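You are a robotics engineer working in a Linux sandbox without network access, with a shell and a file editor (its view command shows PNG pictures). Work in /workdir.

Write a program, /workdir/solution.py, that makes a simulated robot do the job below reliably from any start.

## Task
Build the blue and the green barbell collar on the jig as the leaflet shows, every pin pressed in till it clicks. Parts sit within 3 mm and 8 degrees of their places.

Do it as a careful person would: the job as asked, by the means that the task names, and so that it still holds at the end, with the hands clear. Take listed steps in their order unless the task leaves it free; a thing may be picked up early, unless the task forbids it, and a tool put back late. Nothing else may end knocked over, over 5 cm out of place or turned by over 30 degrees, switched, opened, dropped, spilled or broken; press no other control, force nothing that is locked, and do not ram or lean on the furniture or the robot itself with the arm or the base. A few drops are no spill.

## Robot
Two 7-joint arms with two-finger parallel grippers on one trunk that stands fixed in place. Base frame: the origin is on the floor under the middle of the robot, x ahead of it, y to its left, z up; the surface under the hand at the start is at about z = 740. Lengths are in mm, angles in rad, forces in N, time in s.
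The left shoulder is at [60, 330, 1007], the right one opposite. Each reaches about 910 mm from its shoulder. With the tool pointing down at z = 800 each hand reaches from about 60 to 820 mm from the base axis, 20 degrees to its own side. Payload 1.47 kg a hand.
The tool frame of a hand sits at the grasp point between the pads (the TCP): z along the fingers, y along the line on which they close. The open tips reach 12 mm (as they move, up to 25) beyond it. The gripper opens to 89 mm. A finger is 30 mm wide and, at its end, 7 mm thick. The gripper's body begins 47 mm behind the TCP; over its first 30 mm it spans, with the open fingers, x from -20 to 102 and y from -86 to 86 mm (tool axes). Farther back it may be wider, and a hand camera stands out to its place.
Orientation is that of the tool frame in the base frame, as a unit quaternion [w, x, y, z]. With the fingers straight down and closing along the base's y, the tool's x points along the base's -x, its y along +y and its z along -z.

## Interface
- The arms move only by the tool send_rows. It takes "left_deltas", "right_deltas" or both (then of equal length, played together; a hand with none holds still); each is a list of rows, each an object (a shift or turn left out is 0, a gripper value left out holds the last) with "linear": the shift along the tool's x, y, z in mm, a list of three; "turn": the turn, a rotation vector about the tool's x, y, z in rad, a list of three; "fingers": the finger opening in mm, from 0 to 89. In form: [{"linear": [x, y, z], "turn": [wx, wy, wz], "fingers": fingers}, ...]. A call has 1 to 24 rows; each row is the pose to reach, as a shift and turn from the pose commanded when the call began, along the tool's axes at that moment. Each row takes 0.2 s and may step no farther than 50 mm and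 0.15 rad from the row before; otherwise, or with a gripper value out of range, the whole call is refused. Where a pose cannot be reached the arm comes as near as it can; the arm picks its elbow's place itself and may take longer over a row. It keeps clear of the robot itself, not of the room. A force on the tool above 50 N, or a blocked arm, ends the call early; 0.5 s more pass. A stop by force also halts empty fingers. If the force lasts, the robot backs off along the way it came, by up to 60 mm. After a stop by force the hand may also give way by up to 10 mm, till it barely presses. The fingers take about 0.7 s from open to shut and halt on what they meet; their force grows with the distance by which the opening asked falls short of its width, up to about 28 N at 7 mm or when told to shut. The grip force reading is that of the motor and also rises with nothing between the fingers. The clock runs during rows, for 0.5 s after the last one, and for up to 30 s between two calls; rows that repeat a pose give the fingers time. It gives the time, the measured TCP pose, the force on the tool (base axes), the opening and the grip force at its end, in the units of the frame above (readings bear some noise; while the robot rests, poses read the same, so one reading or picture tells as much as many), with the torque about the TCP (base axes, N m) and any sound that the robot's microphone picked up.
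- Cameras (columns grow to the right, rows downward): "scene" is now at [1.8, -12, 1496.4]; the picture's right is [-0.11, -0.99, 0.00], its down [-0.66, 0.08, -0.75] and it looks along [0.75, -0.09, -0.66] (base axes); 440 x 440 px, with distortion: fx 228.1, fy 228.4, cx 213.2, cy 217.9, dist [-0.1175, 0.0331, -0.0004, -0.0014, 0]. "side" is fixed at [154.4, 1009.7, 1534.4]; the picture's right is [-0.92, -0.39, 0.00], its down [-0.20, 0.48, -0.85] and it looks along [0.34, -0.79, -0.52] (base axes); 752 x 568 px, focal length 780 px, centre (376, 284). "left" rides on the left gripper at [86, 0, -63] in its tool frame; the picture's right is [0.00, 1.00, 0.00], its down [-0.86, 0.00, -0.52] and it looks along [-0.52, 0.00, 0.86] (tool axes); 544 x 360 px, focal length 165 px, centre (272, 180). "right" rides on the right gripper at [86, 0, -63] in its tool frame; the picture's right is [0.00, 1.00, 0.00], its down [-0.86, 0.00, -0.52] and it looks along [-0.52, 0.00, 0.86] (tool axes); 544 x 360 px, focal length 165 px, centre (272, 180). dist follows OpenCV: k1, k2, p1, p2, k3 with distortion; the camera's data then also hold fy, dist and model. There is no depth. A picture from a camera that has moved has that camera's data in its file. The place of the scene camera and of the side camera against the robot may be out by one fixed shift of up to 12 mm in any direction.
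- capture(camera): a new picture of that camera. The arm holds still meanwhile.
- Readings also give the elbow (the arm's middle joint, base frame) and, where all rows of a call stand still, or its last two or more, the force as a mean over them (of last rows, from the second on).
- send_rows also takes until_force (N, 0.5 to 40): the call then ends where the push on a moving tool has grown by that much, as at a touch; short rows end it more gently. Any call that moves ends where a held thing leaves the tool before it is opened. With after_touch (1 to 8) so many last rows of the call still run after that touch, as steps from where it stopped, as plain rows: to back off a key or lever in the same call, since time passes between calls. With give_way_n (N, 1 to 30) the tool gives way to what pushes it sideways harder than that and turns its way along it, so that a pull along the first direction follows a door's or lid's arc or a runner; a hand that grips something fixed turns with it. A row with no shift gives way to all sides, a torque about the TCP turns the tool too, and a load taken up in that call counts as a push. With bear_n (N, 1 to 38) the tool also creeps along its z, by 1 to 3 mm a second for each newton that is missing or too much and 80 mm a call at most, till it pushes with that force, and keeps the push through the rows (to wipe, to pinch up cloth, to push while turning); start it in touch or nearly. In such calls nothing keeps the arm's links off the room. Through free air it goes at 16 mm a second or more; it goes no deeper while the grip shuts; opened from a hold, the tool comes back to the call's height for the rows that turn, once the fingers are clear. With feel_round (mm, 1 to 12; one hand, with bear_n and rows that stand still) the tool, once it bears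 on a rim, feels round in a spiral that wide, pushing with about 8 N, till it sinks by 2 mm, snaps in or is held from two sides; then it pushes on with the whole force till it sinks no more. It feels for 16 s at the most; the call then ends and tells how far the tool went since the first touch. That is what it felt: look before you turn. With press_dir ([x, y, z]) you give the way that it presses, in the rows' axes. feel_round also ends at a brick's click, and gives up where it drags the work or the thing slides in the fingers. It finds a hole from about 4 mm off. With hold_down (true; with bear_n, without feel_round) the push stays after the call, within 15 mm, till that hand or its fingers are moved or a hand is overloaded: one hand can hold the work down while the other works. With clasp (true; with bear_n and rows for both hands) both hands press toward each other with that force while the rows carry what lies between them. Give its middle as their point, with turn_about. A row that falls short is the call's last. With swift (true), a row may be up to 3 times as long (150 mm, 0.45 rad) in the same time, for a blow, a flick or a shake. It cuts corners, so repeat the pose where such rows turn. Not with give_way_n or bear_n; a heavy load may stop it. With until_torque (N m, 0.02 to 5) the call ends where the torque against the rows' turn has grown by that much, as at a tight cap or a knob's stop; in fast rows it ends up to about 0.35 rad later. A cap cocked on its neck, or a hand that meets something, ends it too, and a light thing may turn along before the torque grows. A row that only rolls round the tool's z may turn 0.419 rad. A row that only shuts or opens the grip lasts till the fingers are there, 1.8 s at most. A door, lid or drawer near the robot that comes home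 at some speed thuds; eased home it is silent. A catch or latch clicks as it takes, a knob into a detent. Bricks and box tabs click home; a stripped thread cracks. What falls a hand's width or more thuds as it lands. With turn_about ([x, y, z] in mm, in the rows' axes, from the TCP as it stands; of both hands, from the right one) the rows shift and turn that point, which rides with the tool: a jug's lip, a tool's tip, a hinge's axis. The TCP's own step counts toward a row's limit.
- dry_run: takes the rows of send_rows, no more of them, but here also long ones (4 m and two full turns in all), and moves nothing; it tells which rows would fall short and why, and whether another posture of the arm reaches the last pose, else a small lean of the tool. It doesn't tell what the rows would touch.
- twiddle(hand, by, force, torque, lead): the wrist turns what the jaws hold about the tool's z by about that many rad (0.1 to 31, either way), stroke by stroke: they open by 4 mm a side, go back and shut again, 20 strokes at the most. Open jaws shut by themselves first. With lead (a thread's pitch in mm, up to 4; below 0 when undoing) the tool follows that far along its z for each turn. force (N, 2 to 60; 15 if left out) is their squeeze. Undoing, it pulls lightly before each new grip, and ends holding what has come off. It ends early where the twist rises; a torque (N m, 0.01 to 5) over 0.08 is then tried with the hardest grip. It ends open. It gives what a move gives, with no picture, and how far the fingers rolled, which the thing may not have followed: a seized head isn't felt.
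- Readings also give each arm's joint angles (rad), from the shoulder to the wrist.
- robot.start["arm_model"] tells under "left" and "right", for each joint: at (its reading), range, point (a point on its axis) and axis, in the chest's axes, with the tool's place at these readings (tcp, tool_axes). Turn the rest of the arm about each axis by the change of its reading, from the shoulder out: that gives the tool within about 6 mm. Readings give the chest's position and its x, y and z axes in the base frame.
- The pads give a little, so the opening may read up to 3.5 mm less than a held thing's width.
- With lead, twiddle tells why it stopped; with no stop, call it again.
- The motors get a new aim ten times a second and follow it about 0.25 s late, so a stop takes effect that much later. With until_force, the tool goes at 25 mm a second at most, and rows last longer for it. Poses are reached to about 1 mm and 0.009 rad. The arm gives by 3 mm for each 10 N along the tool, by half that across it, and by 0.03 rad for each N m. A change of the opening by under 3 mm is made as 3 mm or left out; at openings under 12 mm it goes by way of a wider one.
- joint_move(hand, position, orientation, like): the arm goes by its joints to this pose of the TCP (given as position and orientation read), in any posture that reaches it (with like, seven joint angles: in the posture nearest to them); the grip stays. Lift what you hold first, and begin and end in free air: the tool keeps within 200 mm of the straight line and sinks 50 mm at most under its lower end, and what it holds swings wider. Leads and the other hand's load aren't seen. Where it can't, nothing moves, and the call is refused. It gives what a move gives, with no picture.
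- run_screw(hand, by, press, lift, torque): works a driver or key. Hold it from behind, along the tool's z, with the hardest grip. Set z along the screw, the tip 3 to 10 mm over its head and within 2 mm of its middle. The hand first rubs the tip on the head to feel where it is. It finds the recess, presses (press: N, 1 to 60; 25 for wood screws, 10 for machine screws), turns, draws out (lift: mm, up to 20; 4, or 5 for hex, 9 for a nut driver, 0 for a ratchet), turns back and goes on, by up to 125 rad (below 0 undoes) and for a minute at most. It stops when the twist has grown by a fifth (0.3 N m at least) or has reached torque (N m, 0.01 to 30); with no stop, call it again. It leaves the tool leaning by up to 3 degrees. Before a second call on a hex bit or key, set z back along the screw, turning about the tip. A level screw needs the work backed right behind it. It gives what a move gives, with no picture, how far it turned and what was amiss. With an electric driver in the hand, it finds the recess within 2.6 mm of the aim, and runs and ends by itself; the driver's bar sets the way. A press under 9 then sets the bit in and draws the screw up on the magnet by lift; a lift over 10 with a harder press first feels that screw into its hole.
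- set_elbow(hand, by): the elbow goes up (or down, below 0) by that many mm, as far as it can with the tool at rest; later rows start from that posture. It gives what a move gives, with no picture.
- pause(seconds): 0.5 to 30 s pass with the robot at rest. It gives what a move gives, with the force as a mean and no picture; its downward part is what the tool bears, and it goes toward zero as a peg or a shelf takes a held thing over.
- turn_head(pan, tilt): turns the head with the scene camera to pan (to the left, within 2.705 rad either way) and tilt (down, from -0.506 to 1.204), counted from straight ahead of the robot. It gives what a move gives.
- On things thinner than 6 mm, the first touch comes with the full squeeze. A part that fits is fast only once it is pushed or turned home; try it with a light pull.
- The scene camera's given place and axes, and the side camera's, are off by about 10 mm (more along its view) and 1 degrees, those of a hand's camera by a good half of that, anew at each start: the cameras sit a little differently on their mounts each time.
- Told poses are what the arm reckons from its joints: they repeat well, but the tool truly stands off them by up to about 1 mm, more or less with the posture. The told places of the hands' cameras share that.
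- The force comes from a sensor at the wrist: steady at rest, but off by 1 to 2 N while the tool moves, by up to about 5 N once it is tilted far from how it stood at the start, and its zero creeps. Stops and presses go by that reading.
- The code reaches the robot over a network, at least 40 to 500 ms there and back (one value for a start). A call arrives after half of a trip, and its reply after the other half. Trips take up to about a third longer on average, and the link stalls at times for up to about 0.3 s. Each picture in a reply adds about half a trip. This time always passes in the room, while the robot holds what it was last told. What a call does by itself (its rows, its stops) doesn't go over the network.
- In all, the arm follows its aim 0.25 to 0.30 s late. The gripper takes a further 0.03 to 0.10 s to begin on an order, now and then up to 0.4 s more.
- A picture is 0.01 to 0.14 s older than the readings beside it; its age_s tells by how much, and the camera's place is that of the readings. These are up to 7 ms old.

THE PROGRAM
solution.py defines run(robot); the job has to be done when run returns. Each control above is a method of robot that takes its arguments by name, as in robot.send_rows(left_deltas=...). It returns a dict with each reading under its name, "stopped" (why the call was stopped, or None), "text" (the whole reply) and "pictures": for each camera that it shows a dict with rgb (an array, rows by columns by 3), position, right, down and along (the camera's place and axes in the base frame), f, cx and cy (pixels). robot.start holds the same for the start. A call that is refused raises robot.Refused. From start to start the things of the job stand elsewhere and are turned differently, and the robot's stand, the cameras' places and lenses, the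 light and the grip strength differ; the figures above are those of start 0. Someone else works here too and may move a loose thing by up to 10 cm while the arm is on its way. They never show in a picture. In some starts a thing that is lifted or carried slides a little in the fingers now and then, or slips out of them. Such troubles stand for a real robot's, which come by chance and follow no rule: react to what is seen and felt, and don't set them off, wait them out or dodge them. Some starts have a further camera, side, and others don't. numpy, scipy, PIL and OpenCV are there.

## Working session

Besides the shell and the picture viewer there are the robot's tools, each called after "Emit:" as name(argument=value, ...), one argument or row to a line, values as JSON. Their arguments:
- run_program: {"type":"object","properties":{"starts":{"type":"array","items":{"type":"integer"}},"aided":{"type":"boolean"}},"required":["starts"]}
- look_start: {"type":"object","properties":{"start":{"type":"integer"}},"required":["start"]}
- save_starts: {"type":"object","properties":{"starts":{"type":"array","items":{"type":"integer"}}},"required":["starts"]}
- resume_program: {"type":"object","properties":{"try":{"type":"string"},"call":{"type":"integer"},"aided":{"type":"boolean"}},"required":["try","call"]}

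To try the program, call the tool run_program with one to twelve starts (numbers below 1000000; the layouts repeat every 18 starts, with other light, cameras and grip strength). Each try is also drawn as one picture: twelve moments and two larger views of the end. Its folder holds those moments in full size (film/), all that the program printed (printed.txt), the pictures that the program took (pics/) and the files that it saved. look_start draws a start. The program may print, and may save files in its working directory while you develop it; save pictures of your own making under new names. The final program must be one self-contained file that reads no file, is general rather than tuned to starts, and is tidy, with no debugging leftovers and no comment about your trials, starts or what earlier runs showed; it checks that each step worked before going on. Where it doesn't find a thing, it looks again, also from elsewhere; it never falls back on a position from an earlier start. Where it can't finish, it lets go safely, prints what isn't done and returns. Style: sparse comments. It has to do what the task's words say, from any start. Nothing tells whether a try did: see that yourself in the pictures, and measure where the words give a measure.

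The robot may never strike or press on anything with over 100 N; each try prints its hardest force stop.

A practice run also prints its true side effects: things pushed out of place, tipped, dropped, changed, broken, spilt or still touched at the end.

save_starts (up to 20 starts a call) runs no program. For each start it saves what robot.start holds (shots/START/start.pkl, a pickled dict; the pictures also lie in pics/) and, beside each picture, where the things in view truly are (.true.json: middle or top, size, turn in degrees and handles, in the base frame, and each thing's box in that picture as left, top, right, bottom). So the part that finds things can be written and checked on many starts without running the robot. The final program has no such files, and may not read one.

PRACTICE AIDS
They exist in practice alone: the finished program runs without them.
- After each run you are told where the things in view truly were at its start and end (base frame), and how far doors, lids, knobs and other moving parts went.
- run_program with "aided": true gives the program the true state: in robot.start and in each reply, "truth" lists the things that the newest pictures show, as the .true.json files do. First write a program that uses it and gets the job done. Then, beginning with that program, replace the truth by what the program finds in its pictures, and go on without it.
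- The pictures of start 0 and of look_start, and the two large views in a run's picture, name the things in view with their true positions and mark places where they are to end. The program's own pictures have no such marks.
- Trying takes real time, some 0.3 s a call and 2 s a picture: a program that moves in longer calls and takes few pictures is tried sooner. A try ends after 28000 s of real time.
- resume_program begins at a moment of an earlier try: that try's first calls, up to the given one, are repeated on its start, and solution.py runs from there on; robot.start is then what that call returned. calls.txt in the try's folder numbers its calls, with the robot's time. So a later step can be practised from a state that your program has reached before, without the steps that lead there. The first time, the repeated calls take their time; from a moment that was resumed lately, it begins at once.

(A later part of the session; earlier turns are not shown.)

```bash
cd /workdir && cat src/g_plan.py
```

```text
# ---------------------------------------------------------------- grips and plans

Grip = namedtuple('Grip', 'tool width cost')
Plan = namedtuple('Plan', 'cost arm grip opening goal final taking', defaults=[None])
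Sweep = namedtuple('Sweep', 'cost arm tool way')
CROWDING = {-1: np.inf, 0: 7, 1: 3.5, 2: 1.7, 3: .7, 4.5: .2, 6: 0}


def pinches(corner, along, width, lean, cost):
    """The two grips that close across a level direction, leaning towards it, with the fingers' lowest corner there."""
    way = np.sin(lean) * along - np.cos(lean) * Z
    place = corner + 16 * (np.cos(lean) * along + np.sin(lean) * Z) - fingertip(width) * way
    for closing in (np.cross(Z, along), np.cross(along, Z)):
        yield Grip(frame(np.c_[np.cross(closing, way), closing, way], place), width, cost)


def spread_below(depth, lean):
    """From where to where, seen from their lowest corner, leaning fingers touch a wall that they overlap by depth."""
    return 1 - depth * np.tan(lean), min(31 * np.cos(lean), depth / (np.tan(lean) + 1e-6))


def jaw_grips(kind):
    for aside, (low, lean), way in itertools.product(
            (0, 7, -7, 14, -14, 21, -21), ((23.5, 0), (23.5, 8), (23.5, 15), (23.5, 21), (14, 15), (14, 28), (14, 38)), (1, -1)):
        first, last = spread_below(TOP - low, rad(lean))
        inner = np.sqrt(BORE ** 2 - ((last - first) / 2) ** 2)
        out = np.r_[polar(1, SLOTS[kind] + aside), 0]
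        along = way * np.cross(Z, out)
        if lean or way > 0:
            yield from pinches(out * (inner + RIM) / 2 - along * (first + last) / 2 + low * Z, along, RIM - inner, rad(lean),
                               lean / 12 + (aside / 10) ** 2 + (low < 20))


def lever_grips():
    for lean, way in itertools.product((0, 8, 15, 22, 30, 38), (1, -1)):
        if lean == 0 and way < 0:
            continue
        low = 8.5 - lean / 7
        first, last = spread_below(HALF - low, rad(lean))
        out = np.r_[unit(HANDLE[3] - HANDLE[2]), 0]
        for beyond in (1, 3, 5):
            corner = np.r_[HANDLE[2], low] + out * (beyond - first if way > 0 else beyond + last)
            yield from pinches(corner, way * out, 9.1, rad(lean), lean / 10 + beyond / 4)
        for degrees in range(-45, 61, 15):
            out = np.r_[polar(1, degrees), 0]
            yield from pinches(np.r_[EYE, low] + out * (-4 - first if way > 0 else last - 4), way * out, 17, rad(lean), 3 + lean / 10)


def face_grips(points, height):
    """Grips on the upper and the lower face around these points, for a part that has fallen over."""
    for point, degrees, aside, closing in itertools.product(points, range(0, 360, 20), (0, 8, -8), (Z, -Z)):
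        way = np.r_[polar(1, degrees), 0]
        along = np.cross(closing, way)
        place = np.r_[point, height / 2] + (6 - fingertip(height)) * way + aside * along
        yield Grip(frame(np.c_[along, closing, way], place), height, 1 + abs(aside) / 6)


def pad_grips():
    """Grips on the faces of a standing pad, and on the edges of a lying one's plate or dovetail."""
    for lean, way in ((0, 1), (10, 1), (10, -1), (18, 1), (18, -1)):
        yield from pinches(np.array([-way * 15 * np.cos(rad(lean)), 1, 29 - lean / 5]), way * X, 8, rad(lean), lean / 8)
    for side, width in ((1, 12), (-1, 20)):
        lying = frame(np.array([X, -side * Z, side * Y]), (4 - side) * Z)
        for lean, z in ((0, 35), (0, 46), (24, 37), (30, 37), (50, 33), (56, 32)):
            for grip in pinches(np.array([0, -side * z, 3.8]), side * Y, width, rad(lean), 1 + (lean < 20)):
                yield grip._replace(tool=inv(lying) @ grip.tool)


def both_ends(grips, height):
    mirror = frame(np.diag([1, 1, -1]), height * Z)
    return [each for grip in grips for each in (grip, grip._replace(tool=mirror @ grip.tool @ np.diag([1, -1, 1, 1])))]


def pin_grips():
    """Grips on a lying pin. Those on its head that lean towards its tip can stand it upright."""
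    lying, grips = RESTS['pin'][0], []
    head = moved(lying, HEAD / 2 * Z)
    for lean, way in [(lean, 1) for lean in (0, 10, 20, 24, 28, 32, 42, 47, 52)] + [(lean, -1) for lean in (0, 10, 20, 30, 40)]:
        inset = (head[2] - .4) * np.tan(rad(45 - lean))
        for farther in (0, 11, -5) if lean == 0 else (0,):
            corner = np.array([head[0] - way * (inset + farther), 0, .4])
            grips += pinches(corner, way * X, 11.8, rad(lean), min(abs(lean - 24), abs(lean - 47) + 8, 16) / 8 + (farther < 0))
    for lean, way, x in ((0, 1, 4), (0, 1, 12), (0, 1, 19), (20, 1, 10), (35, 1, 16), (35, -1, 20)):
        grips += pinches(np.array([x, 0, .4]), way * X, 5.7, rad(lean), 2 + x / 12)
    return [grip._replace(tool=inv(lying) @ grip.tool) for grip in grips]


@functools.cache
def grips_on(kind):
    """The grips whose fingers meet nothing of the part before they are shut on it. Hiding it behind them costs."""
    solid = SOLIDS[kind]
    if kind in JAWS:
        grips = both_ends(jaw_grips(kind), TOP) + [*face_grips(polar(34, SLOTS[kind] + np.r_[-45:46:15]), TOP)]
    elif kind == 'lever':
        grips = both_ends(lever_grips(), HALF) + [*face_grips([EYE, (0, -49), POST - (0, 7), *HANDLE], HALF)]
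    else:
        grips = both_ends(pad_grips(), PAD_HEIGHT) if kind == 'pad' else pin_grips()
    return [grip._replace(cost=grip.cost + max(0, -moved(inv(grip.tool), solid.middle)[0] - 15) / 12) for grip in grips
            if moved(inv(grip.tool), solid.hull)[:, 2].min() > -28
            and not any(solid.holds(moved(grip.tool, finger_points(grip.width + more))).any() for more in (2.5, 8))]


def turns_needed(kind, down):
    """How many quarter turns a part needs to be upright, with gravity in this direction of its frame."""
    upright = 1 if kind == 'pin' else abs(down[2]) if kind == 'pad' else -down[2]
    return int(upright < .45) + int(upright < -.45)


def centred(solid, pose):
    return shift(moved(pose, solid.middle) * (-1, -1, 0)) @ pose


def way_out(grip):
    """The direction, in the part's frame, in which the opened fingers come off it."""
    back = -grip.tool[:3, 2]
    return np.sign(back[2]) * Z if abs(back[2]) > .45 else back


def apart(giving, taking):
    """How far two hands keep apart as one comes to its grip on a part and the other leaves its own."""
    points = moved(taking.tool, np.vstack([finger_points(taking.width + 14)[::5], BODY[::2]]))
    for way in (0 * X, 20 * way_out(taking), 45 * way_out(taking), -20 * way_out(giving)):
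        yield hand_distance(moved(inv(giving.tool), points + way), giving.width + 10).min()


class Task:
    """One part to fit. It hovers over one of its alike goals and comes in from aside.

    A pin or a pad is let go 'proud' mm above its goal in the part of the 'base' task, and then pressed home."""

    def __init__(self, name, kind, colour, goals, hover, aside=0 * X, proud=0, base=None):
        self.name, self.kind, self.colour, self.goals = name, kind, colour, goals
        self.hover, self.aside, self.proud, self.base = hover, aside, proud, base
        self.thing, self.done, self.steps = None, False, 0

    def is_met_by(self, thing, slack=0):
        """Whether the jaw or the lever sits in its place. A lever may be a little open, but its eye has to be true."""
        if self.kind != 'lever':
            return thing.offset(self.goals[0]) < 3.5 + slack
        eye = np.r_[EYE, HALF]
        return thing.offset(self.goals[0]) < 7 + slack and norm(moved(thing.pose, eye) - moved(self.goals[0], eye)) < 2.3 + slack

    def true_to_base(self, goal):
        """The goal, shifted as far as its base stands off."""
        if self.base is None:
            return goal
        return frame(goal[:3, :3], moved(self.base.thing.pose @ inv(self.base.goals[0]), goal[:3, 3]))


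def swung(lever, degrees):
    """A lever's pose, opened by that much on its pin."""
    return lever @ about(np.r_[EYE, 0], np.r_[0 * X, rad(degrees) * Z])


def list_tasks(jig):
    """The leaflet's steps, each for the blue collar on the left boss and the green one on the right."""
    collars = {'blue': jig.pose @ shift(-70 * X), 'green': jig.pose @ shift(70 * X)}
    parts, pins, pads = {}, [], []
    for kind, level, hover, aside in (('hinge jaw', 0, 30, (0, 0)), ('catch jaw', 0, 47, (-1, -1.7)),
                                      ('lever jaw', 0, 47, (1, -1.7)), ('lever', 19.3, 28, (0, -1.5))):
        for colour, pose in collars.items():
            parts[colour, kind] = Task(f'{kind} of the {colour} collar', kind, 'red' if kind == 'lever' else colour,
                                       [pose @ shift(level * Z)], hover, pose[:3, :2] @ aside)
    for colour, pose in collars.items():
        for kind, hole, level in (('lever', EYE, 38.8), ('catch jaw', KNUCKLES[0], TOP), ('lever jaw', KNUCKLES[1], TOP)):
            goals = [pose @ flat(*hole, level, rad(degrees)) for degrees in range(0, 360, 10)]
            pins.append(Task(f'pin of the {colour} {kind}', 'pin', 'steel', goals, 39, proud=14, base=parts[colour, kind]))
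        for kind, degrees in SLOTS.items():
            goal = pose @ turn(rad(degrees - 90) * Z) @ shift(28.8 * Y)
            goals = [goal, goal @ shift(PAD_HEIGHT * Z) @ DOWN]
            pads.append(Task(f'pad of the {colour} {kind}', 'pad', 'black', goals, 46, -.7 * goal[:3, 1], 20, parts[colour, kind]))
    return list(parts.values()) + pins + pads


def effort(arm, tool, lift=45):
    """How hard it is for the arm to reach the pose from above."""
    if tool[2, 2] > -.4:
        return np.inf
    return max(arm.strain(tool), arm.strain(shift(lift * Z) @ tool)) + max(0, -arm.sign * tool[1, 3] - 180) / 50


def shunned(arm, tool, failures):
    """A cost for coming near the poses in which that arm has failed."""
    return sum(8 * np.exp(-(norm((tool - pose)[:3] * (30, 30, 30, 1)) / 18) ** 2) for who, pose in failures if who is arm)


class Planner:
    """Chooses the arm and the grip that take a thing to its goal, if need be by way of a free place on the table."""

    def __init__(self, bench, arms, task, thing, failures):
        self.bench, self.arms, self.task, self.thing, self.failures = bench, arms, task, thing, failures
        pins = [other for other in bench.loose if other.kind == 'pin' and other is not thing]
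        self.around, self.without = bench.relief(), bench.relief(thing)
        self.firm, self.bare = bench.relief(*pins), bench.relief(thing, *pins)
        self.choices = [(arm, grip, self.fittings(arm, grip)) for grip in grips_on(thing.kind) for arm in arms]
        self.picks = [(*self.pick_cost(arm, grip), arm, grip, fittings) for arm, grip, fittings in self.choices]

    def put_cost(self, arm, grip, pose):
        tool = pose @ grip.tool
        cost = effort(arm, tool)
        return cost if cost == np.inf else cost + CROWDING[self.without.room(tool, grip.width + 6)] / 2

    def pick_cost(self, arm, grip):
        """The cost of taking the thing so, and the opening for it. Pins nearby may be nudged."""
        tool = self.thing.pose @ grip.tool
        cost = effort(arm, tool) + grip.cost + 5 * abs(tool[2, 1])
        if cost == np.inf:
            return cost, 0
        return min((cost + abs(grip.width + 16 - opening) / 8
                    + min(CROWDING[self.around.room(tool, opening)], CROWDING[self.firm.room(tool, opening)] + 4), opening)
                   for opening in grip.width + np.array([16, 12, 8] + [26, 38] * int(abs(tool[2, 1]) > .15)))

    def fittings(self, arm, grip, spare=0):
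        """The goals that the grip can take the thing to, but for the spare height, with their costs."""
        costs = [self.put_cost(arm, grip, shift((self.task.proud + spare) * Z) @ goal) for goal in self.task.goals]
        return [(cost, goal, True) for cost, goal in zip(costs, self.task.goals) if cost < np.inf]

    def free_places(self):
        """Frames on the table with room all round, from which the upright thing can go on to its goal, with their costs."""
        bench, solid, spots, chosen, places = self.bench, self.thing.solid, [], [], []
        room = cv2.distanceTransform(np.uint8(self.without.fine < bench.table + 1), cv2.DIST_L2, 5)
        for x, y in lattice(range(-340, 341, 20), range(-200, 101, 20)):
            spot = bench.spot(x, y)
            free = min(room[self.without.cells(spot)], bench.inset(spot) - 5, *[norm(spot - hint) - 25 for hint in bench.hints['steel']])
            if free > solid.radius + 12:
                cost = max(0, solid.radius + 50 - free) / 10 + norm(spot - self.thing.middle) / 200 + abs(spot[0] - 520) / 150
                spots.append((cost, x > 0, spot))
        onward = sorted(((grip.cost + min(cost for cost, _, _ in fittings), arm, grip) for arm, grip, fittings in self.choices
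                         if fittings), key=lambda option: option[0])[:16]
        upright = centred(solid, RESTS[self.thing.kind][0])
        for cost, side, spot in sorted(spots, key=lambda option: option[0]):
            if all(norm(spot - other) > 70 for _, other in chosen) and sum(side == other for other, _ in chosen) < 3:
                chosen.append((side, spot))
                for degrees in range(0, 360, 30):
                    place = flat(*spot, rad(degrees))
                    more = min([extra + self.put_cost(arm, grip, place @ upright) for extra, arm, grip in onward] + [12])
                    places.append((4 + cost + more, place))
        return places

    def stagings(self, arm, grip, spare=0):
        """Poses on the table in which the grip can leave the thing, with their costs."""
        kind, solid, down = self.thing.kind, self.thing.solid, grip.tool[:3, 2]
        rests = [(16 * turns_needed(kind, -pose[2, :3]), pose) for pose in RESTS[kind] if (pose @ grip.tool)[2, 2] < -.45]
        askew = 50, shift((solid.hull @ down).max() * Z) @ turn(swing(down, -Z))
        more, pose = min(rests + [askew], key=lambda rest: rest[0])
        poses = [(cost, place @ centred(solid, pose)) for cost, place in self.free_places]
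        return [(cost + more + self.put_cost(arm, grip, shift(spare * Z) @ pose), pose, False) for cost, pose in poses]

    def meeting_places(self):
        """Points in the air that both hands reach, if possible over the bare table, with their costs."""
        places = []
        for spot in lattice((400, 460, 520), range(-240, 241, 40), [self.bench.table + 105]):
            clear = self.without.above(spot + 45 * RING)
            places.append((norm(spot[:2] - (460, 0)) / 150 + 2 * (clear < 100), spot + max(0, 80 - clear) * Z))
        return sorted(places, key=lambda place: place[0])[:12:3]

    def takings(self, arm, grip):
        """Grips by which the other hand could take the thing from this one and hold it more upright, the best first."""
        kind, down, options = self.thing.kind, grip.tool[:3, 2], []
        for other, taking, fittings in self.choices:
            turns = turns_needed(kind, taking.tool[:3, 2])
            if other is not arm and turns < turns_needed(kind, down) and abs(taking.tool[:3, 2] @ down) < .55:
                if all(gap > 3 for gap in apart(grip, taking)):
                    onward = min([cost for cost, _, _ in fittings] + [8 + 12 * turns]) + shunned(other, taking.tool, self.failures)
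                    options.append((taking.cost + onward + max(0, 9 - min(apart(grip, taking))) / 2, other, taking))
        return sorted(options, key=lambda option: option[0])

    def handovers(self, arm, grip):
        """Poses in the air in which the other hand can take the thing over, with their costs and its grips."""
        options = []
        for cost, other, taking in self.takings(arm, grip)[:10]:
            up, across = -unit(taking.tool[:3, 2] + grip.tool[:3, 2]), arm.sign * unit(taking.tool[:3, 2] - grip.tool[:3, 2])
            between = frame(np.array([np.cross(across, up), across, up]), 0) @ shift(-self.thing.solid.middle)
            for (more, spot), yaw in itertools.product(self.meeting_places, (0, .5, -.5)):
                pose = flat(*spot, yaw) @ between
                tools = pose @ grip.tool, pose @ taking.tool
                if all(self.without.above(moved(tool, BODY)) > 25 for tool in tools):
                    strain = effort(arm, tools[0], 0) + effort(other, tools[1], 0)
                    options.append((4 + cost + more + 2 * abs(yaw) + strain, pose, False, taking))
        return options

    def plans(self, cost, opening, arm, grip, deliveries):
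        return [Plan(cost + more + shunned(arm, pose @ grip.tool, self.failures), arm, grip, opening, pose, *rest)
                for more, pose, *rest in deliveries if cost + more < np.inf]

    def plan(self, misses):
        """The best way to take the thing from where it lies, after so many misses at its goal."""
        picks = [(cost + shunned(arm, self.thing.pose @ grip.tool, self.failures), opening, arm, grip, fittings)
                 for cost, opening, arm, grip, fittings in self.picks if cost < np.inf]
        plans = [plan for cost, *way in picks for plan in self.plans(cost + 2.5 * misses, *way)]
        if all(plan.cost > 7 for plan in plans):
            picks.sort(key=lambda pick: pick[0] + 6 * turns_needed(self.thing.kind, pick[3].tool[:3, 2]))
            plans += [plan for *way, _ in picks[:8] for plan in self.plans(*way, self.stagings(*way[2:]))]
        if all(plan.cost > 12 for plan in plans):
            passes = filter(None, (self.plans(*way, self.handovers(*way[2:])) for *way, _ in picks[:150]))
            plans += itertools.chain(*itertools.islice(passes, 10))
        return min(plans, key=lambda plan: plan.cost, default=None)

    def deliver(self, arm, misses, alone=False):
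        """The best place for the thing as it now sits in the fingers, after so many misses at its goal."""
        grip = Grip(inv(arm.held), arm.width, 0)
        plans = self.plans(2.5 * misses, 0, arm, grip, self.fittings(arm, grip, 3))
        if all(plan.cost > 5 for plan in plans):
            plans += self.plans(0, 0, arm, grip, self.stagings(arm, grip, 10) + ([] if alone else self.handovers(arm, grip)))
        return min(plans, key=lambda plan: plan.cost, default=None)

    def remoteness(self):
        """For each cell of the relief, how far it is from a place where the thing could be gripped with ease.

        It counts as farther next to a wall, where the fingers cannot get behind the thing."""
        bench, cells = self.bench, lattice(*map(range, Relief.CORNER, Relief.CORNER + Relief.SIZE, (5, 5)), [0])
        room = cv2.distanceTransform(np.uint8(self.bare.fine < bench.table + 1), cv2.DIST_L2, 5)
        reach = np.min([abs(norm((cells - arm.shoulder)[:, :2], axis=1) - 470) for arm in self.arms], 0)
        easy = ((reach < 160) & (bench.inset(cells) > 60)).reshape(Relief.SIZE // 5).repeat(5, 0).repeat(5, 1)
        far = cv2.distanceTransform(np.uint8(~easy | (room < self.thing.solid.radius + 22)), cv2.DIST_L2, 5)
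        return far + 3 * (24 - room).clip(0)

    def pushes(self):
        """A pin is pushed by its head, by either end if it leans, and toppled by its tip if it stands."""
        thing = self.thing
        if thing.kind != 'pin':
            return self.pushes_at(np.r_[thing.middle[:2], moved(thing.pose, thing.solid.hull)[:, 2].min()])
        head, tip = moved(thing.pose, np.outer((HEAD / 2, HEAD - PIN_LENGTH), Z)) - np.outer((6, 9), Z)
        ends = [tip] if thing.pose[2, 2] < -.95 else [head] if abs(thing.pose[2, 2]) < .25 else [head, tip]
        return [push for end in ends for push in self.pushes_at(end)]

    def pushes_at(self, centre):
        """Straight ways for the shut fingertips that take this point nearer to such a place: cost, start and shift."""
        cells, body = self.bare.cells, moved(self.thing.pose, self.thing.solid.points)
        centre[2] = max(centre[2], self.bench.table, body[:, 2].min())
        body = body[body[:, 2] > centre[2] - 5]
        room = cv2.distanceTransform(np.uint8(self.bare.fine < centre[2] + 2), cv2.DIST_L2, 5)
        lengths, tips, pushes = np.arange(0, 340, 4), lattice(np.linspace(-15, 15, 9), (-7, 0, 7), [0]), []
        for degrees, edgewise, aside in lattice(range(0, 360, 15), (0, 1), range(-14, 15, 2)):
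            axes = (self.bench.jig.pose @ turn(rad(degrees) * Z))[:3, :3]
            way, half, lead = axes[:, 1], 15 - 8 * edgewise, 16 + 8 * edgewise
            rear = body[(body @ way).argmin()] - centre
            start = frame(axes, centre + aside * axes[:, 0] + way * (rear @ way - lead)) @ turn(edgewise * np.pi / 2 * Z)
            margin = np.minimum.accumulate(room[cells(moved(start, tips) + way * lengths[:, None, None])].min(1))
            trail = centre + way * (lengths[:, None] - 9).clip(0)
            remote, inset = self.remoteness[cells(trail)], self.bench.inset(trail)
            astray = np.maximum(abs(np.array([0, rear @ axes[:, 0]]) - aside) - half + 6, 0)
            costs = (lengths * (1 + astray.sum() / 6 + edgewise) / 130 + 6 / (margin + .1) + remote / 20 + 3 * (remote > 0)
                     + (90 - inset).clip(0) / 30 + abs(aside) / 14 + 2 * edgewise + 8 * (remote > max(0, remote[0] - 12)))
            costs[(margin < 2.5) | (np.minimum.accumulate(room[cells(trail)]) < 2) | (lengths < 36) | (abs(aside) >= half)
                  | (inset < min(50, inset[0] - 3))] = np.inf
            for limit in {costs.argmin() + 1, costs.argmin() // 2 + 1}:
                pushes.append((costs[:limit].min(), start, way * lengths[costs[:limit].argmin()]))
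        return [push for push in sorted(pushes, key=lambda push: push[0])[:80] if push[0] < np.inf]

    def sweep(self):
        """The best push for a thing that lies in a tight or a far place."""
        sweeps, leans = [], np.vstack([0 * X, rad(12) * RING[1:], rad(24) * RING[1:]])
        for (cost, start, way), lean, yaw in itertools.product(self.pushes, leans, (0, np.pi)):
            tip = about(start[:3, 3], np.r_[0 * X, lean]) @ start @ turn(yaw * Z) @ DOWN
            lift = 1 + 15 * abs(tip[2, 0]) + 7 * abs(tip[2, 1])
            tool = shift(lift * Z) @ tip @ shift(-fingertip(0) * Z)
            for arm in self.arms if lift < 7 else ():
                strain = max(effort(arm, tool), effort(arm, shift(way) @ tool))
                sweeps.append(Sweep(7 + cost + lift / 2 + strain + shunned(arm, tool, self.failures), arm, tool, way))
        best = Sweep(np.inf, None, None, None)
        for sweep in sorted(sweeps, key=lambda sweep: sweep.cost):
            if sweep.cost >= best.cost:
                break
            room = self.firm.room(sweep.tool, 0)
            for share in np.linspace(1, 0, int(norm(sweep.way) / 25) + 1, endpoint=False):
                room = room if room < 0 else min(room, self.bare.room(shift(share * sweep.way) @ sweep.tool, 0))
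            best = min(best, sweep._replace(cost=sweep.cost + CROWDING[room] / 2), key=lambda sweep: sweep.cost)
        return best if best.arm else None
```

```bash
cd /workdir && cat src/h_scout.py
```

```text
# ---------------------------------------------------------------- the job

# Where a camera looks (to its own side and ahead of the jig's middle), from how far, and its yaw and pitch in degrees.
JIG_VIEWS = ((60, -70, 250, 40, 0), (70, -40, 200, 110, 20), (0, -110, 220, 180, -10), (40, -130, 200, 250, 20),
             (20, -60, 210, 320, 0), (70, -10, 170, 260, 10), (60, -100, 200, 100, -15))
TABLE_VIEWS = ((80, 60, 230, 35, 5), (290, 110, 230, 35, 0), (310, -40, 210, 60, 15), (290, -190, 210, 60, 15),
               (80, -220, 210, 60, 15))


def count_near(place, places, within=15):
    return sum(bool(norm((place - other)[:2]) < within) for other in places)


class Scout:
    """Moves the hands over the table and finds out what lies where."""

    def __init__(self, robot):
        self.link = Link(robot)
        self.arms = [Arm(self.link, side) for side in ('left', 'right')]
        self.bench, self.last, self.looks, self.tries, self.drops = None, None, [], [], []

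    @staticmethod
    def outline(arm, gaps):
        """Points on the hand with these openings, and on the thing that it holds, which may slide a little."""
        points = [BODY] + [finger_points(gap)[::3] for gap in gaps]
        for tilt in (-.14, .14) if arm.load else ():
            slid = about(18 * Z, np.r_[3 * Z, tilt * Y]) @ arm.held
            points.append(moved(slid, arm.load.solid.points[::4]))
        return np.vstack(points)

    def way_through(self, arm, poses, gaps):
        """Stances that take the hand over the table through the poses."""
        chain, relief, points = arm.stances(poses), self.bench.relief(), self.outline(arm, gaps)
        return chain[:1] + [stance for leg in zip(chain, chain[1:])
                            for stance in relief.route(arm, leg, points, self.bench.table + 36)[1:]]

    @staticmethod
    def follow(arm, way, fingers, rest):
        for leg, (start, end) in enumerate(zip(way, way[1:]), 2):
            if leg == len(way) or norm((end - start) * (1, 1, 1, 50, 50, 50)) > 1:
                arm.run([start, end], fingers if leg > 2 else None, rest * (leg == len(way)), 35 if arm.load else 45)

    def park(self, arm):
        """Takes the hand out of the way and gives the arm its usual posture."""
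        if not arm.waits:
            with contextlib.suppress(Setback):
                self.follow(arm, self.way_through(arm, [arm.waiting], [arm.gap]), None, 0)
            if arm.pose[2, 3] > self.bench.table + 110:
                arm.unfold()

    def can_reach(self, arm, poses, gaps, sink=0):
        """Whether the arm can go through the poses and then that far down, if need be from its usual posture."""
        self.park(self.arms[arm is self.arms[0]])
        for _ in range(2):
            way = self.way_through(arm, poses, gaps)
            if arm.reaches(way + [way[-1] - np.r_[sink * Z, 0 * Z]]):
                return True
            if arm.waits:
                break
            self.park(arm)
        return False

    def travel(self, arm, pose, fingers=None, rest=0, sink=0):
        """Takes the hand to the pose; where that lies among things, it feels its way down."""
        gaps = [arm.gap] + [fingers] * (fingers is not None)
        if not self.can_reach(arm, [pose], gaps, sink):
            raise OutOfReach(f'the {arm.side} arm does not reach there')
        depth = max(0, 3 - self.bench.relief().above(moved(pose, self.outline(arm, gaps[-1:]))))
        self.follow(arm, self.way_through(arm, [shift(depth * Z) @ pose], gaps), fingers, rest)
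        if depth and arm.run(arm.stances([pose]), rest=rest, stride=5, until_force=5):
            raise Setback('the hand met something')

    def look_at(self, arm, target, distance, yaw, pitch):
        """A view of the target from about that side (0 degrees: from the shoulder), if the arm can take one."""
        relief, options = self.bench.relief(), []
        for farther, tilt, swerve in lattice((0, 15, 35, 60), (0, 8, -8, 16, -16, 28, -28), (0, 25, -25, 60, -60)):
            pose = gaze(target, distance + farther, rad(bearing(target - arm.shoulder) + arm.sign * (yaw + swerve)), rad(pitch + tilt))
            options.append((farther / 25 + abs(tilt) / 8 + abs(swerve) / 25 + arm.strain(pose), pose))
        poses = (pose for cost, pose in sorted(options, key=lambda option: option[0])
                 if cost < np.inf and relief.above(moved(pose, np.vstack([BODY, finger_points(89)]))) > 16)
        for pose in itertools.islice(poses, 0, 30, 6):
            with contextlib.suppress(Setback):
                self.travel(arm, pose, 89, rest=2)
                return [arm.look()]
        return []

    def tour(self, arm, stops):
        return [view for x, y, *sight in stops for view in self.look_at(arm, self.bench.spot(-arm.sign * x, y), *sight)]

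    def find_jig(self):
        """Finds the jig in the first pictures, or else in others from high above the table. Returns the first views."""
        views = [View(arm, self.link.readings['pictures'][arm.side], arm.gap) for arm in self.arms]
        for arm in self.arms[::-1]:
            arm.unfold()
        stances = [flat(0, 0, 740 + PLATE, rad(degrees - 90)) for degrees in range(-21, 22, 3)]
        for arm, yaw in [*itertools.product(self.arms, (60, 150)), (None, None)]:
            found = [match([view], [EdgeCue()], SOLIDS['jig'], stances, np.array([600, -50]), 250, 4)[0] for view in views]
            score, pose = max(found, key=lambda guess: guess[0])
            LOG('jig', score)
            if score > .33:
                self.bench = Bench(pose)
                return views[:2]
            if arm:
                arm.move(flat(440, arm.sign * 90, 1040, rad(arm.sign * yaw)) @ DOWN, rest=2)
                views.append(arm.look())
                arm.move(arm.waiting)
        raise Deadlock('the jig is nowhere to be seen')

    def calibrate(self, arm):
        for swerve in (0, 25, -25):
            jig, rack = self.bench.jig.pose, self.bench.rack.pose
            views = self.tour(arm, [(x, y, distance, yaw + swerve, pitch) for x, y, distance, yaw, pitch in JIG_VIEWS])
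            with contextlib.suppress(Setback):
                if len(views) > 3:
                    self.find_mount(arm, views)
                    return views
            arm.mount, self.bench.jig.pose, self.bench.rack.pose = CAMERA, jig, rack
        raise Deadlock(f'the {arm.side} camera could not be calibrated')

    def find_mount(self, arm, views):
        """Finds how the camera sits on the hand, from views of the jig and a touch of its boss."""
        bench = self.bench
        jig, rack, trials = bench.jig, bench.rack, []
        for height in range(-20, 21, 5):
            arm.mount = shift(height * Z) @ CAMERA
            found = [match([view], [EdgeCue()], jig.solid, [jig.pose], jig.middle, 45, 3)[0] for view in views]
            trials.append((sum(score for score, _ in found), height, found))
        _, height, found = max(trials)
        system = np.vstack([np.c_[np.eye(2), -view.tool[:2, :2]] for view in views])
        x, y, *sideways = np.linalg.lstsq(system, np.concatenate([pose[:2, 3] for _, pose in found]))[0]
        arm.mount, step = shift((*sideways, height)) @ CAMERA, shift((x - jig.pose[0, 3], y - jig.pose[1, 3], 0))
        jig.pose, rack.pose = step @ jig.pose, step @ rack.pose
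        self.fit_mount(arm, views, 5, (8, 8, 6, 4, 3, 2))
        boss = moved(jig.pose, np.array([-arm.sign * 70, 0, BOSS_TOP + fingertip(0) + 8]))
        pose = flat(*boss, rad(bearing(boss - arm.shoulder) + 180)) @ DOWN
        self.travel(arm, pose, 0)
        arm.settle(pose, .6)
        left = arm.feel(-16 * Z, 4, 2)
        LOG('touch', arm.side, left, jig.pose[:3, 3], arm.pose[:3, 3])
        error = arm.pose[2, 3] - fingertip(0) - BOSS_TOP - jig.pose[2, 3]
        arm.move(shift(20 * Z) @ arm.pose)
        jig.pose, rack.pose = shift(error * Z) @ jig.pose, shift(error * Z) @ rack.pose
        self.fit_mount(arm, views, 1e-3, (4, 3, 2, 2))

    def fit_mount(self, arm, views, height_spread, reaches):
        jig, rack = self.bench.jig, self.bench.rack
        mount, jig_pose, rack_pose = arm.mount, jig.pose, rack.pose

        def put(numbers):
            arm.mount = mount @ about(0 * X, numbers[:6])
            jig.pose = jig_pose @ flat(*numbers[6:10])
            rack.pose = rack_pose @ flat(*numbers[10:12], numbers[8], numbers[12])
        spread = [8, 8, 8, .02, .02, .02, 10, 10, height_spread, .05, 10, 10, .05]
        share, _ = adjust(put, spread, list(itertools.product(views, (jig, rack))), [jig, rack], reaches)
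        LOG('mount', arm.side, share, arm.mount[:3, 3] - CAMERA[:3, 3], jig.pose[:3, 3])
        if share < .5:
            raise Setback('the views do not fit the jig')

    def prepare(self):
        """Finds the jig, calibrates both cameras on it and surveys the table."""
        views = self.find_jig()
        bench, places = self.bench, []
        for arm in self.arms:
            views += self.calibrate(arm) + self.tour(arm, TABLE_VIEWS)
            places.append(bench.jig.pose[:3, 3])
        self.arms[0].offset = places[1] - places[0]
        bench.find_leaflet(views[:2] + [bench.best_views(views[2:], bench.spot(x, 130), 60, 1)[0] for x in (-110, 110)])
        bench.loose += [Thing('pad', 'black', bench.rack.pose @ shift(((k - 2.5) * PITCH, -.6, 0))) for k in range(6)]
        bench.discover(views)
        views += [view for arm in self.arms[::-1] for view in self.tour(arm, [(75, 75, 150, 180, 0)])]
        bench.hints['steel'] = [spot for clearness, spot in bench.glints(views)[:10] if clearness > .45]

    # ------------------------------------------------------------ finding a part

    def nearest_arm(self, point):
        return min(self.arms, key=lambda arm: norm(point - arm.shoulder) + 60 * arm.waits)

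    def close_up(self, spot, task, doubt):
        """Looks closely at a place where one of the task's parts may lie, and notes what is there.

        What is unclear or lies aside gets a look of its own. The greater the doubt, the less clear a part need be."""
        bench, arm, hints = self.bench, self.nearest_arm(spot), self.bench.hints[task.colour]
        hints[:] = [hint for hint in hints if norm((hint - spot)[:2]) >= 30]
        swerve = 115 * count_near(spot, self.looks)
        self.looks.append(spot)
        if task.kind == 'pin':
            views = [view for yaw in (60, 170) for view in self.look_at(arm, spot, 100, yaw + swerve, 0)]
            bench.loose = [thing for thing in bench.loose if thing.kind != 'pin' or norm(thing.middle - spot) > 40]
            for count in range(3 * bool(views)):
                worth, pin = bench.identify_pin(views, spot, count == 0 and (doubt > .06 or count_near(spot, self.drops, 250)))
                if worth < .93 - doubt:
                    if worth > .72 and count == 0 and count_near(pin.middle, self.looks) < 2:
                        hints.append(pin.middle)
                    break
                bench.loose.append(pin)
                if norm((pin.middle - spot)[:2]) > 18:
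                    hints.insert(0, pin.middle)
            return
        views = [view for yaw in (50, 170, 290) for view in self.look_at(arm, spot, 120, yaw + swerve / 2, -12)]
        for middle in bench.clumps(views, task.colour, spot, 120, 3) if views else ():
            worth, thing = bench.identify_fallen(views, middle, task.kind, task.colour) if norm((middle - spot)[:2]) < 30 else (.3, None)
            if thing and worth > .5 - doubt:
                bench.loose.append(thing)
                hints.clear()
                return
            if worth > .25 and count_near(middle, self.looks) < 1 + bool(thing):
                hints.append(middle)

    def search(self, task, round_):
        """Looks for the task's part: first near where one was last, then all over the table, then from other sides."""
        bench, nearby, self.looks = self.bench, round_ == 0 and self.last is not None, []
        if nearby:
            arm = self.nearest_arm(self.last)
            views = [view for yaw in (50, 180, 300) for view in self.look_at(arm, np.r_[self.last[:2], bench.table], 230, yaw, 0)]
        else:
            stops = [(x, y, distance, yaw + 120 * (round_ > 1), pitch) for x, y, distance, yaw, pitch in TABLE_VIEWS + JIG_VIEWS[1:4]]
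            views = [view for arm in sorted(self.arms, key=lambda arm: arm.waits) for view in self.tour(arm, stops)]
        if not views:
            return
        if task.kind != 'pin':
            if round_ > 1:
                bench.loose = [thing for thing in bench.loose if thing.colour != task.colour]
            bench.hints[task.colour] = bench.clumps(views, task.colour, self.last if nearby else bench.spot(0, 0), 440 - 200 * nearby, 4 if task.kind == 'pad' else 5)
            return
        raised = [glint for glint in bench.glints(views, True) if round_ > 1 or count_near(glint[1], self.drops, 250)]
        glints = bench.glints(views)[:8] + raised[:5]
        LOG('glints', [(round(float(c), 2), spot.round()) for c, spot in glints])
        known = bench.hints['steel'] * nearby
        bench.hints['steel'] = [spot for clearness, spot in sorted(glints, key=lambda glint: -glint[0])
                                if clearness > .55 - .1 * round_ and not count_near(spot, known, 25)] + known

    def nearest_part(self, task, wanted, doubt=0):
        """The nearest of the task's parts in a wanted place, if the hints lead to one."""
        for _ in range(20):
            things = [thing for thing in self.bench.loose if (thing.kind, thing.colour) == (task.kind, task.colour) and wanted(thing.middle)]
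            thing = min(things, key=lambda thing: norm(thing.middle - task.goals[0][:3, 3]), default=None)
            hints = [hint for hint in self.bench.hints[task.colour] if wanted(hint)]
            if thing and task.kind == 'pin':
                hints = [hint for hint in hints if norm(hint - thing.middle) < 1]
            if not hints:
                break
            self.close_up(hints[0], task, doubt)
        return thing

    def find(self, task):
        """One of the task's parts. Where it has been tried for in vain, it is tried again only after a search."""
        for round_ in range(4):
            if round_:
                self.search(task, round_ - 1)
            if thing := self.nearest_part(task, lambda place: count_near(place, self.tries, 8) < 3 + 3 * round_, .04 * round_):
                return thing
        raise Deadlock('no part for it is in sight and in reach')
```

```bash
cd /workdir && sed -n 1,290p src/i_job.py
```

```text
# ---------------------------------------------------------------- building

# Where a pin's or a pad's tip is tried in turn, from the aim: along the fingers' faces and across them.
PROBES = {'pin': sorted(lattice(np.arange(-3, 4) * 2.3, (0, 2, -2)), key=lambda offset: norm(offset * (1, 1.5)))[:17],
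          'pad': sorted(lattice((0, 1.8, -1.8, 3.6, -3.6), (0, 1, -1)), key=lambda offset: norm(offset * (1, 1.5)))[:11]}


def level_ways(stride, is_free):
    """Straight level shifts of up to twelve strides in all directions, as far as each stride is free."""
    steps = np.c_[polar(stride, np.arange(0, 360, 15)), np.zeros(24)]
    return [0 * X] + [way for step in steps for way in itertools.takewhile(is_free, np.outer(range(1, 13), step))]


class Builder(Scout):
    """Takes the parts to their places."""

    def __init__(self, robot):
        super().__init__(robot)
        self.tasks, self.task, self.planner, self.misses = [], None, None, 0
        self.failures, self.shaken = [], False

    @property
    def collars(self):
        """For each collar, the tasks of its jaws and its lever."""
        return self.tasks[0:8:2], self.tasks[1:8:2]

    def is_pinned(self, collar):
        return any(task.thing and task.base in collar for task in self.tasks)

    def relocate(self, view, thing):
        """Fits a loose thing to the view from above it."""
        bench = self.bench
        if thing.colour in KINDS:
            share, count = fit_pose(thing, [view], bench.things, (5, 4, 3, 2, 2), (3, 3, 1e-3, 1e-5, 1e-5, .1))
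            there = share > .7 or share > .45 and bench.agreement(thing, view)[0] > .5
        else:
            before = thing.middle
            share, count = fit_pose(thing, [view], bench.things, (4, 3, 2, 2), (1.5, 1.5, 1e-3, 1e-5, 1e-5, .04))
            LOG('   support', support(thing, [view], bench.things), thing.middle - before)
            share, count = support(thing, [view], bench.things)
            there = share > .22 or count < 20  # what is hidden from here is taken to be where it was last seen
        LOG('relocate', thing.kind, share, count, thing.middle, SHOW(view, [thing], 'pick'))
        if not there:
            bench.loose.remove(thing)
            bench.hints[thing.colour].append(thing.middle)
        bench.refresh(view)
        if thing not in bench.loose:
            raise Setback(f'the {thing.kind} is no longer where it was')

    @staticmethod
    def descend(arm, tool, clearance=None, leeway=2):
        """Feels its way down to the pose, or on to the ground that is expected that far below it, and back up."""
        arm.settle(shift(25 * Z) @ tool, .8)
        arm.feel(-17 * Z, 4)
        if (arm.pose - tool)[2, 3] > 11:
            raise Setback('the fingers met something on the way down')
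        arm.settle(shift(8 * Z) @ tool, .4)
        arm.feel(-(8 if clearance is None else 11.5 + clearance) * Z, 3, 2.5)
        LOG('   descend', (arm.pose - tool)[:3, 3])
        short = (arm.pose - tool)[2, 3]
        if short > leeway:
            raise Setback('the fingers met something on the way down')
        if clearance is not None:
            arm.move(shift((2.2 if short > 1 and leeway > 2 else max(.6, clearance)) * Z) @ arm.pose)

    def pick(self, plan, thing):
        arm, grip, bench = plan.arm, plan.grip, self.bench
        self.travel(arm, shift((25 if thing.kind == 'pin' else 45) * Z) @ thing.pose @ grip.tool, plan.opening, rest=2)
        self.relocate(arm.look(), thing)
        tool = thing.pose @ grip.tool
        self.failures.append((arm, tool))
        if bench.relief(*[other for other in bench.loose if other.kind == 'pin']).room(tool, plan.opening) < 0:
            raise Setback('the fingers have no room')
        bench.loose.remove(thing)
        bench.hints[thing.colour].insert(0, thing.middle)
        lying_pad = thing.kind == 'pad' and grip.width > 10 and abs(thing.pose[2, 1]) > .98
        self.descend(arm, tool, .5 if thing.kind == 'pin' else 3.8 if lying_pad else None)
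        arm.width = arm.grip(0)
        LOG('grip', thing.kind, 'gap', arm.width, 'width', grip.width, 'miss', (arm.pose - tool)[:3, 3], arm.read('force'))
        if lying_pad and abs(arm.width + grip.width - 32) < 2.5:  # the width tells that its other face is up
            thing.pose = thing.pose @ about(Y, np.r_[0 * X, np.pi * Z])
        elif not -4 < arm.width - grip.width < 2.5:
            arm.grip(plan.opening)
            raise Setback(f'the fingers did not get the {thing.kind}')
        bench.hints[thing.colour].pop(0)
        self.failures.pop()
        arm.load, arm.held = thing, inv(frame(tool[:3, :3], arm.pose[:3, 3])) @ thing.pose
        arm.held[1, 3] = inv(grip.tool)[1, 3]
        self.draw_out(arm)
        arm.move(shift(20 * Z) @ arm.pose, stride=12)
        self.bring_in(arm)

    def draw_out(self, arm):
        """Pulls a gripped thing from under a lever or a jaw, which it would lift off the jig."""
        relief, fingers = Relief(self.bench.ground(), self.bench.fitted), moved(arm.pose, finger_points(arm.gap)) + 2 * Z
        load, around = moved(arm.pose @ arm.held, arm.load.solid.skin), self.bench.relief()
        if relief.above(load, 0) < -8:
            ways = level_ways(3, lambda way: around.above(fingers + way, 0) > 0)
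            way = min(ways, key=lambda way: norm(way) + 99 * (relief.above(load + way, 2) < -8))
            LOG('draw out', way)
            if way.any():
                arm.feel(way, 4, 3)

    def bring_in(self, arm):
        """Takes a thing that was lifted near the table's edge farther in, so that it cannot fall off."""
        relief, points, pose = self.bench.relief(), moved(arm.pose, self.outline(arm, [arm.gap])), arm.pose
        ways = level_ways(10, lambda way: relief.above(points + way) > 5 and arm.strain(shift(way) @ pose) < 2)
        way = max(ways, key=lambda way: min(self.bench.inset(pose[:3, 3] + way), 140) - .3 * norm(way))
        if norm(way) > 15 and arm.reaches(arm.stances([shift(way) @ pose])):
            LOG('bring in', way)
            arm.run(arm.stances([shift(way) @ pose]), stride=5, until_force=4)

    def sweep(self, sweep, thing):
        arm, bench = sweep.arm, self.bench
        self.failures.append((arm, sweep.tool))
        self.shaken = True
        self.travel(arm, shift(25 * Z) @ sweep.tool, 0, sink=25)
        bench.loose.remove(thing)
        bench.hints[thing.colour].insert(0, thing.middle)
        self.descend(arm, sweep.tool, 1.1, 5)
        left = arm.feel(sweep.way, 7)
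        LOG('swept', norm(sweep.way), left, SHOW(arm.look(), [thing], 'swept'))
        self.last = bench.hints[thing.colour][0] = thing.middle + unit(sweep.way) * max(0, norm(sweep.way) - left - 9)
        arm.move(shift(35 * Z - 6 * unit(sweep.way)) @ arm.pose)

    def see_held(self, arm, view):
        """Finds how the thing sits in the fingers."""
        thing, fits = arm.load, []
        if thing.colour in KINDS:
            spread, good, slides = (2, .7, 1.5, .02, .05, .04), .75, lattice((0, 4, -4), [0], (0, 4), [0], (0, .15, -.15), [0])
        else:
            spread, good, slides = (1, .5, 1, .01, .02, .01), .55, np.outer((0, 3, -3, 6, -6), np.r_[arm.held[:3, 2], 0 * Z])
        for slide in slides:
            guess = about(18 * Z, slide) @ arm.held

            def put(motion):
                thing.pose = view.tool @ about(18 * Z, motion) @ guess
            share, count = adjust(put, spread, [(view, thing)], self.bench.things, (5, 4, 3, 2, 2))
            fits.append((share - .05 * bool(fits), inv(view.tool) @ thing.pose))
            if fits[0][0] > good:
                break
        share, held = max(fits, key=lambda fit: fit[0])
        change, arm.held = held @ inv(arm.held), held
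        thing.pose = view.tool @ held
        LOG('inspect', thing.kind, view.slip, 'held %.2f %d' % (share, count), len(fits), moved(change, 18 * Z) - 18 * Z, np.degrees(turn_of(change)), SHOW(view, [thing, self.bench.jig] + self.bench.fitted, 'held'))

    def inspect(self, arm, task):
        """Sees where the hand is over the jig, how the thing sits in the fingers and how its base stands."""
        thing, view = arm.carried(), arm.look()
        thing.pose = view.tool @ arm.held
        self.bench.anchor(view, [thing])
        arm.trust(view)
        if task.base:
            fit_pose(task.base.thing, [view], self.bench.things + [thing], (3, 2, 2), (.7, .7, .5, .005, .005, .015))
            LOG('   base', task.base.thing.middle - moved(task.base.goals[0], task.base.thing.solid.middle), np.degrees(turn_of(task.base.thing.pose @ inv(task.base.goals[0]))))
        self.see_held(arm, view)

    @staticmethod
    def release(arm):
        thing, arm.load = arm.load, None
        thing.pose = arm.pose @ arm.held
        arm.grip(arm.width + 9)
        arm.feel(20 * Z, 8)
        arm.move(shift(35 * Z) @ arm.pose, rest=2)
        return thing

    def put_down(self, arm, pose):
        """Leaves the held thing on the table in that pose."""
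        self.travel(arm, shift(12 * Z) @ pose @ inv(arm.held), sink=12)
        thing = arm.carried()
        self.last = moved(pose, thing.solid.middle)
        arm.feel(-16 * Z, 3, 2.5)
        LOG('put down', (arm.pose @ arm.held - pose)[:3, 3], pose[2, :3], SHOW(arm.look(), [Thing(thing.kind, '', pose)], 'down'))
        self.release(arm).pose = pose
        if thing.colour in KINDS and pose[2, 2] > .999:
            self.bench.loose.append(thing)
        else:
            self.bench.hints[thing.colour].insert(0, self.last)

    @staticmethod
    def take(arm, grip, pose):
        """Closes the hand on a thing that the other one holds in that pose. Returns whether it has got it."""
        tool, way = pose @ grip.tool, -pose[:3, :3] @ way_out(grip)
        arm.settle(shift(-45 * way) @ tool, .8)
        if arm.feel(33 * way, 4) > 3:
            return False
        arm.settle(shift(-12 * way) @ tool, .5)
        if arm.feel(12 * way, 4, 3) > 3:
            return False
        arm.width = arm.grip(0)
        arm.held = inv(frame(tool[:3, :3], arm.pose[:3, 3])) @ pose
        LOG('take', arm.width, grip.width, (arm.pose - tool)[:3, 3], arm.read('force'), SHOW(arm.look(), [Thing(_builders[-1].task.kind, '', pose)], 'take'))
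        arm.held[1, 3] = inv(grip.tool)[1, 3]
        return -4 < arm.width - grip.width < 2.5

    def hand_over(self, giver, plan):
        """Passes the held thing to the other hand."""
        taker, grip, opening = self.arms[giver is self.arms[0]], plan.taking, plan.taking.width + 14
        self.travel(giver, plan.goal @ inv(giver.held), rest=2)
        thing = giver.carried()
        self.see_held(giver, giver.look())
        pose, out = thing.pose, thing.pose[:3, :3] @ way_out(grip)
        way = self.way_through(taker, [shift(110 * out) @ pose @ grip.tool], [taker.gap, opening])
        if not taker.reaches(way + [way[-1] - np.r_[110 * out, 0 * Z]]):
            raise OutOfReach(f'the {taker.side} arm does not reach there')
        self.follow(taker, way, opening, 0)
        taker.move(shift(45 * out) @ pose @ grip.tool, opening, stride=20)
        with contextlib.suppress(Setback):
            if giver.holds and self.take(taker, grip, pose):
                taker.load, giver.load = thing, None
        leaver, left = (giver, plan.grip) if taker.load else (taker, grip)
        out = pose[:3, :3] @ way_out(left)
        leaver.grip(left.width + 12)
        leaver.feel(30 * out, 10)
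        leaver.move(shift(70 * out) @ leaver.pose)
        if not taker.holds:
            self.failures.append((taker, grip.tool))
            raise Setback(f'the {thing.kind} was not passed on')

    @staticmethod
    def lower(arm, goal, force):
        """Brings the held thing down to the pose, feeling its way. Returns by how much it stays above."""
        arm.feel((goal @ inv(arm.held) - arm.pose)[:3, 3], force, 3.5)
        return (arm.pose @ arm.held - goal)[2, 3]

    def seat(self, arm, task, goal):
        """Sets a jaw or a lever on its pegs or its lug."""
        hover = shift(task.aside + task.hover * Z) @ goal
        self.travel(arm, hover @ inv(arm.held), rest=2, sink=task.hover)
        self.inspect(arm, task)
        arm.settle(hover @ inv(arm.held))
        if self.lower(arm, shift(task.aside + 9 * Z) @ goal, 4) > 2:
            raise Setback('it met something on the way down')
        arm.settle(shift(9 * Z) @ goal @ inv(arm.held))
        above = self.lower(arm, shift(-3 * Z) @ goal, 5) - 3
        LOG('seat', above, (inv(goal) @ arm.pose @ arm.held)[:3, 3], arm.read('force'))
        if above > 2.5:
            raise Setback('it does not go down into its place')
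        thing = self.release(arm)
        view = arm.look()
        self.bench.anchor(view, [thing])
        thing.pose = goal
        share, count = fit_pose(thing, [view], self.bench.things, (4, 3, 2, 2), (2, 2, 1, .02, .02, .05))
        LOG('placed', share, count, thing.offset(goal), thing.middle - moved(goal, thing.solid.middle), np.degrees(turn_of(inv(goal) @ thing.pose)), SHOW(view, [thing], 'placed'))
        self.last = thing.middle
        if share < .55:
            self.bench.hints[thing.colour].insert(0, self.last)
        elif task.is_met_by(thing):
            self.accept(task, thing)
        else:
            self.bench.loose.append(thing)
        if not task.done:
            raise Setback('it does not sit right')

    def accept(self, task, thing):
        self.bench.fitted.append(thing)
        task.thing, task.done = thing, True

    def probe(self, arm, task, goal):
        """Tries the aim and then the places around it till the held pin or pad goes in."""
        across = unit(arm.pose[:3, 1] * (1, 1, 0))
        along, entry, height = np.cross(across, Z), task.hover - 6, task.hover
        for offset in PROBES[task.kind]:
            aim = shift(task.aside + offset @ np.array([along, across])) @ goal
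            arm.settle(shift(height * Z) @ aim @ inv(arm.held))
            proud = task.proud + self.lower(arm, shift(task.proud * Z) @ aim, 5)
            LOG('probe', offset, proud, (inv(goal) @ arm.pose @ arm.held)[:3, 3], arm.read('force'))
            arm.carried()
            if proud < entry - 6.5 and (proud > task.proud + 1 or norm(offset) < 2.5):
                return
            height = max(proud, entry) + 2.5
            arm.move(shift((height - proud) * Z) @ arm.pose, stride=8)
        raise Setback('it does not find its way in')

    def start(self, arm, task, goal):
        """Starts a pin in its hole or a pad in its dovetail."""
        self.travel(arm, shift(task.aside + task.hover * Z) @ goal @ inv(arm.held), rest=2, sink=task.hover - task.proud)
        self.inspect(arm, task)
        try:
            self.probe(arm, task, task.true_to_base(goal))
        except Setback:
            if arm.holds:  # what slips from the fingers here may well have dropped into its place
                raise
        task.thing = self.release(arm)
        self.bench.fitted.append(task.thing)

    def fingertips_to(self, points, yaws, thing, high):
        """Brings the shut fingertips of the handier arm that high over the first of the points on the thing."""
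```

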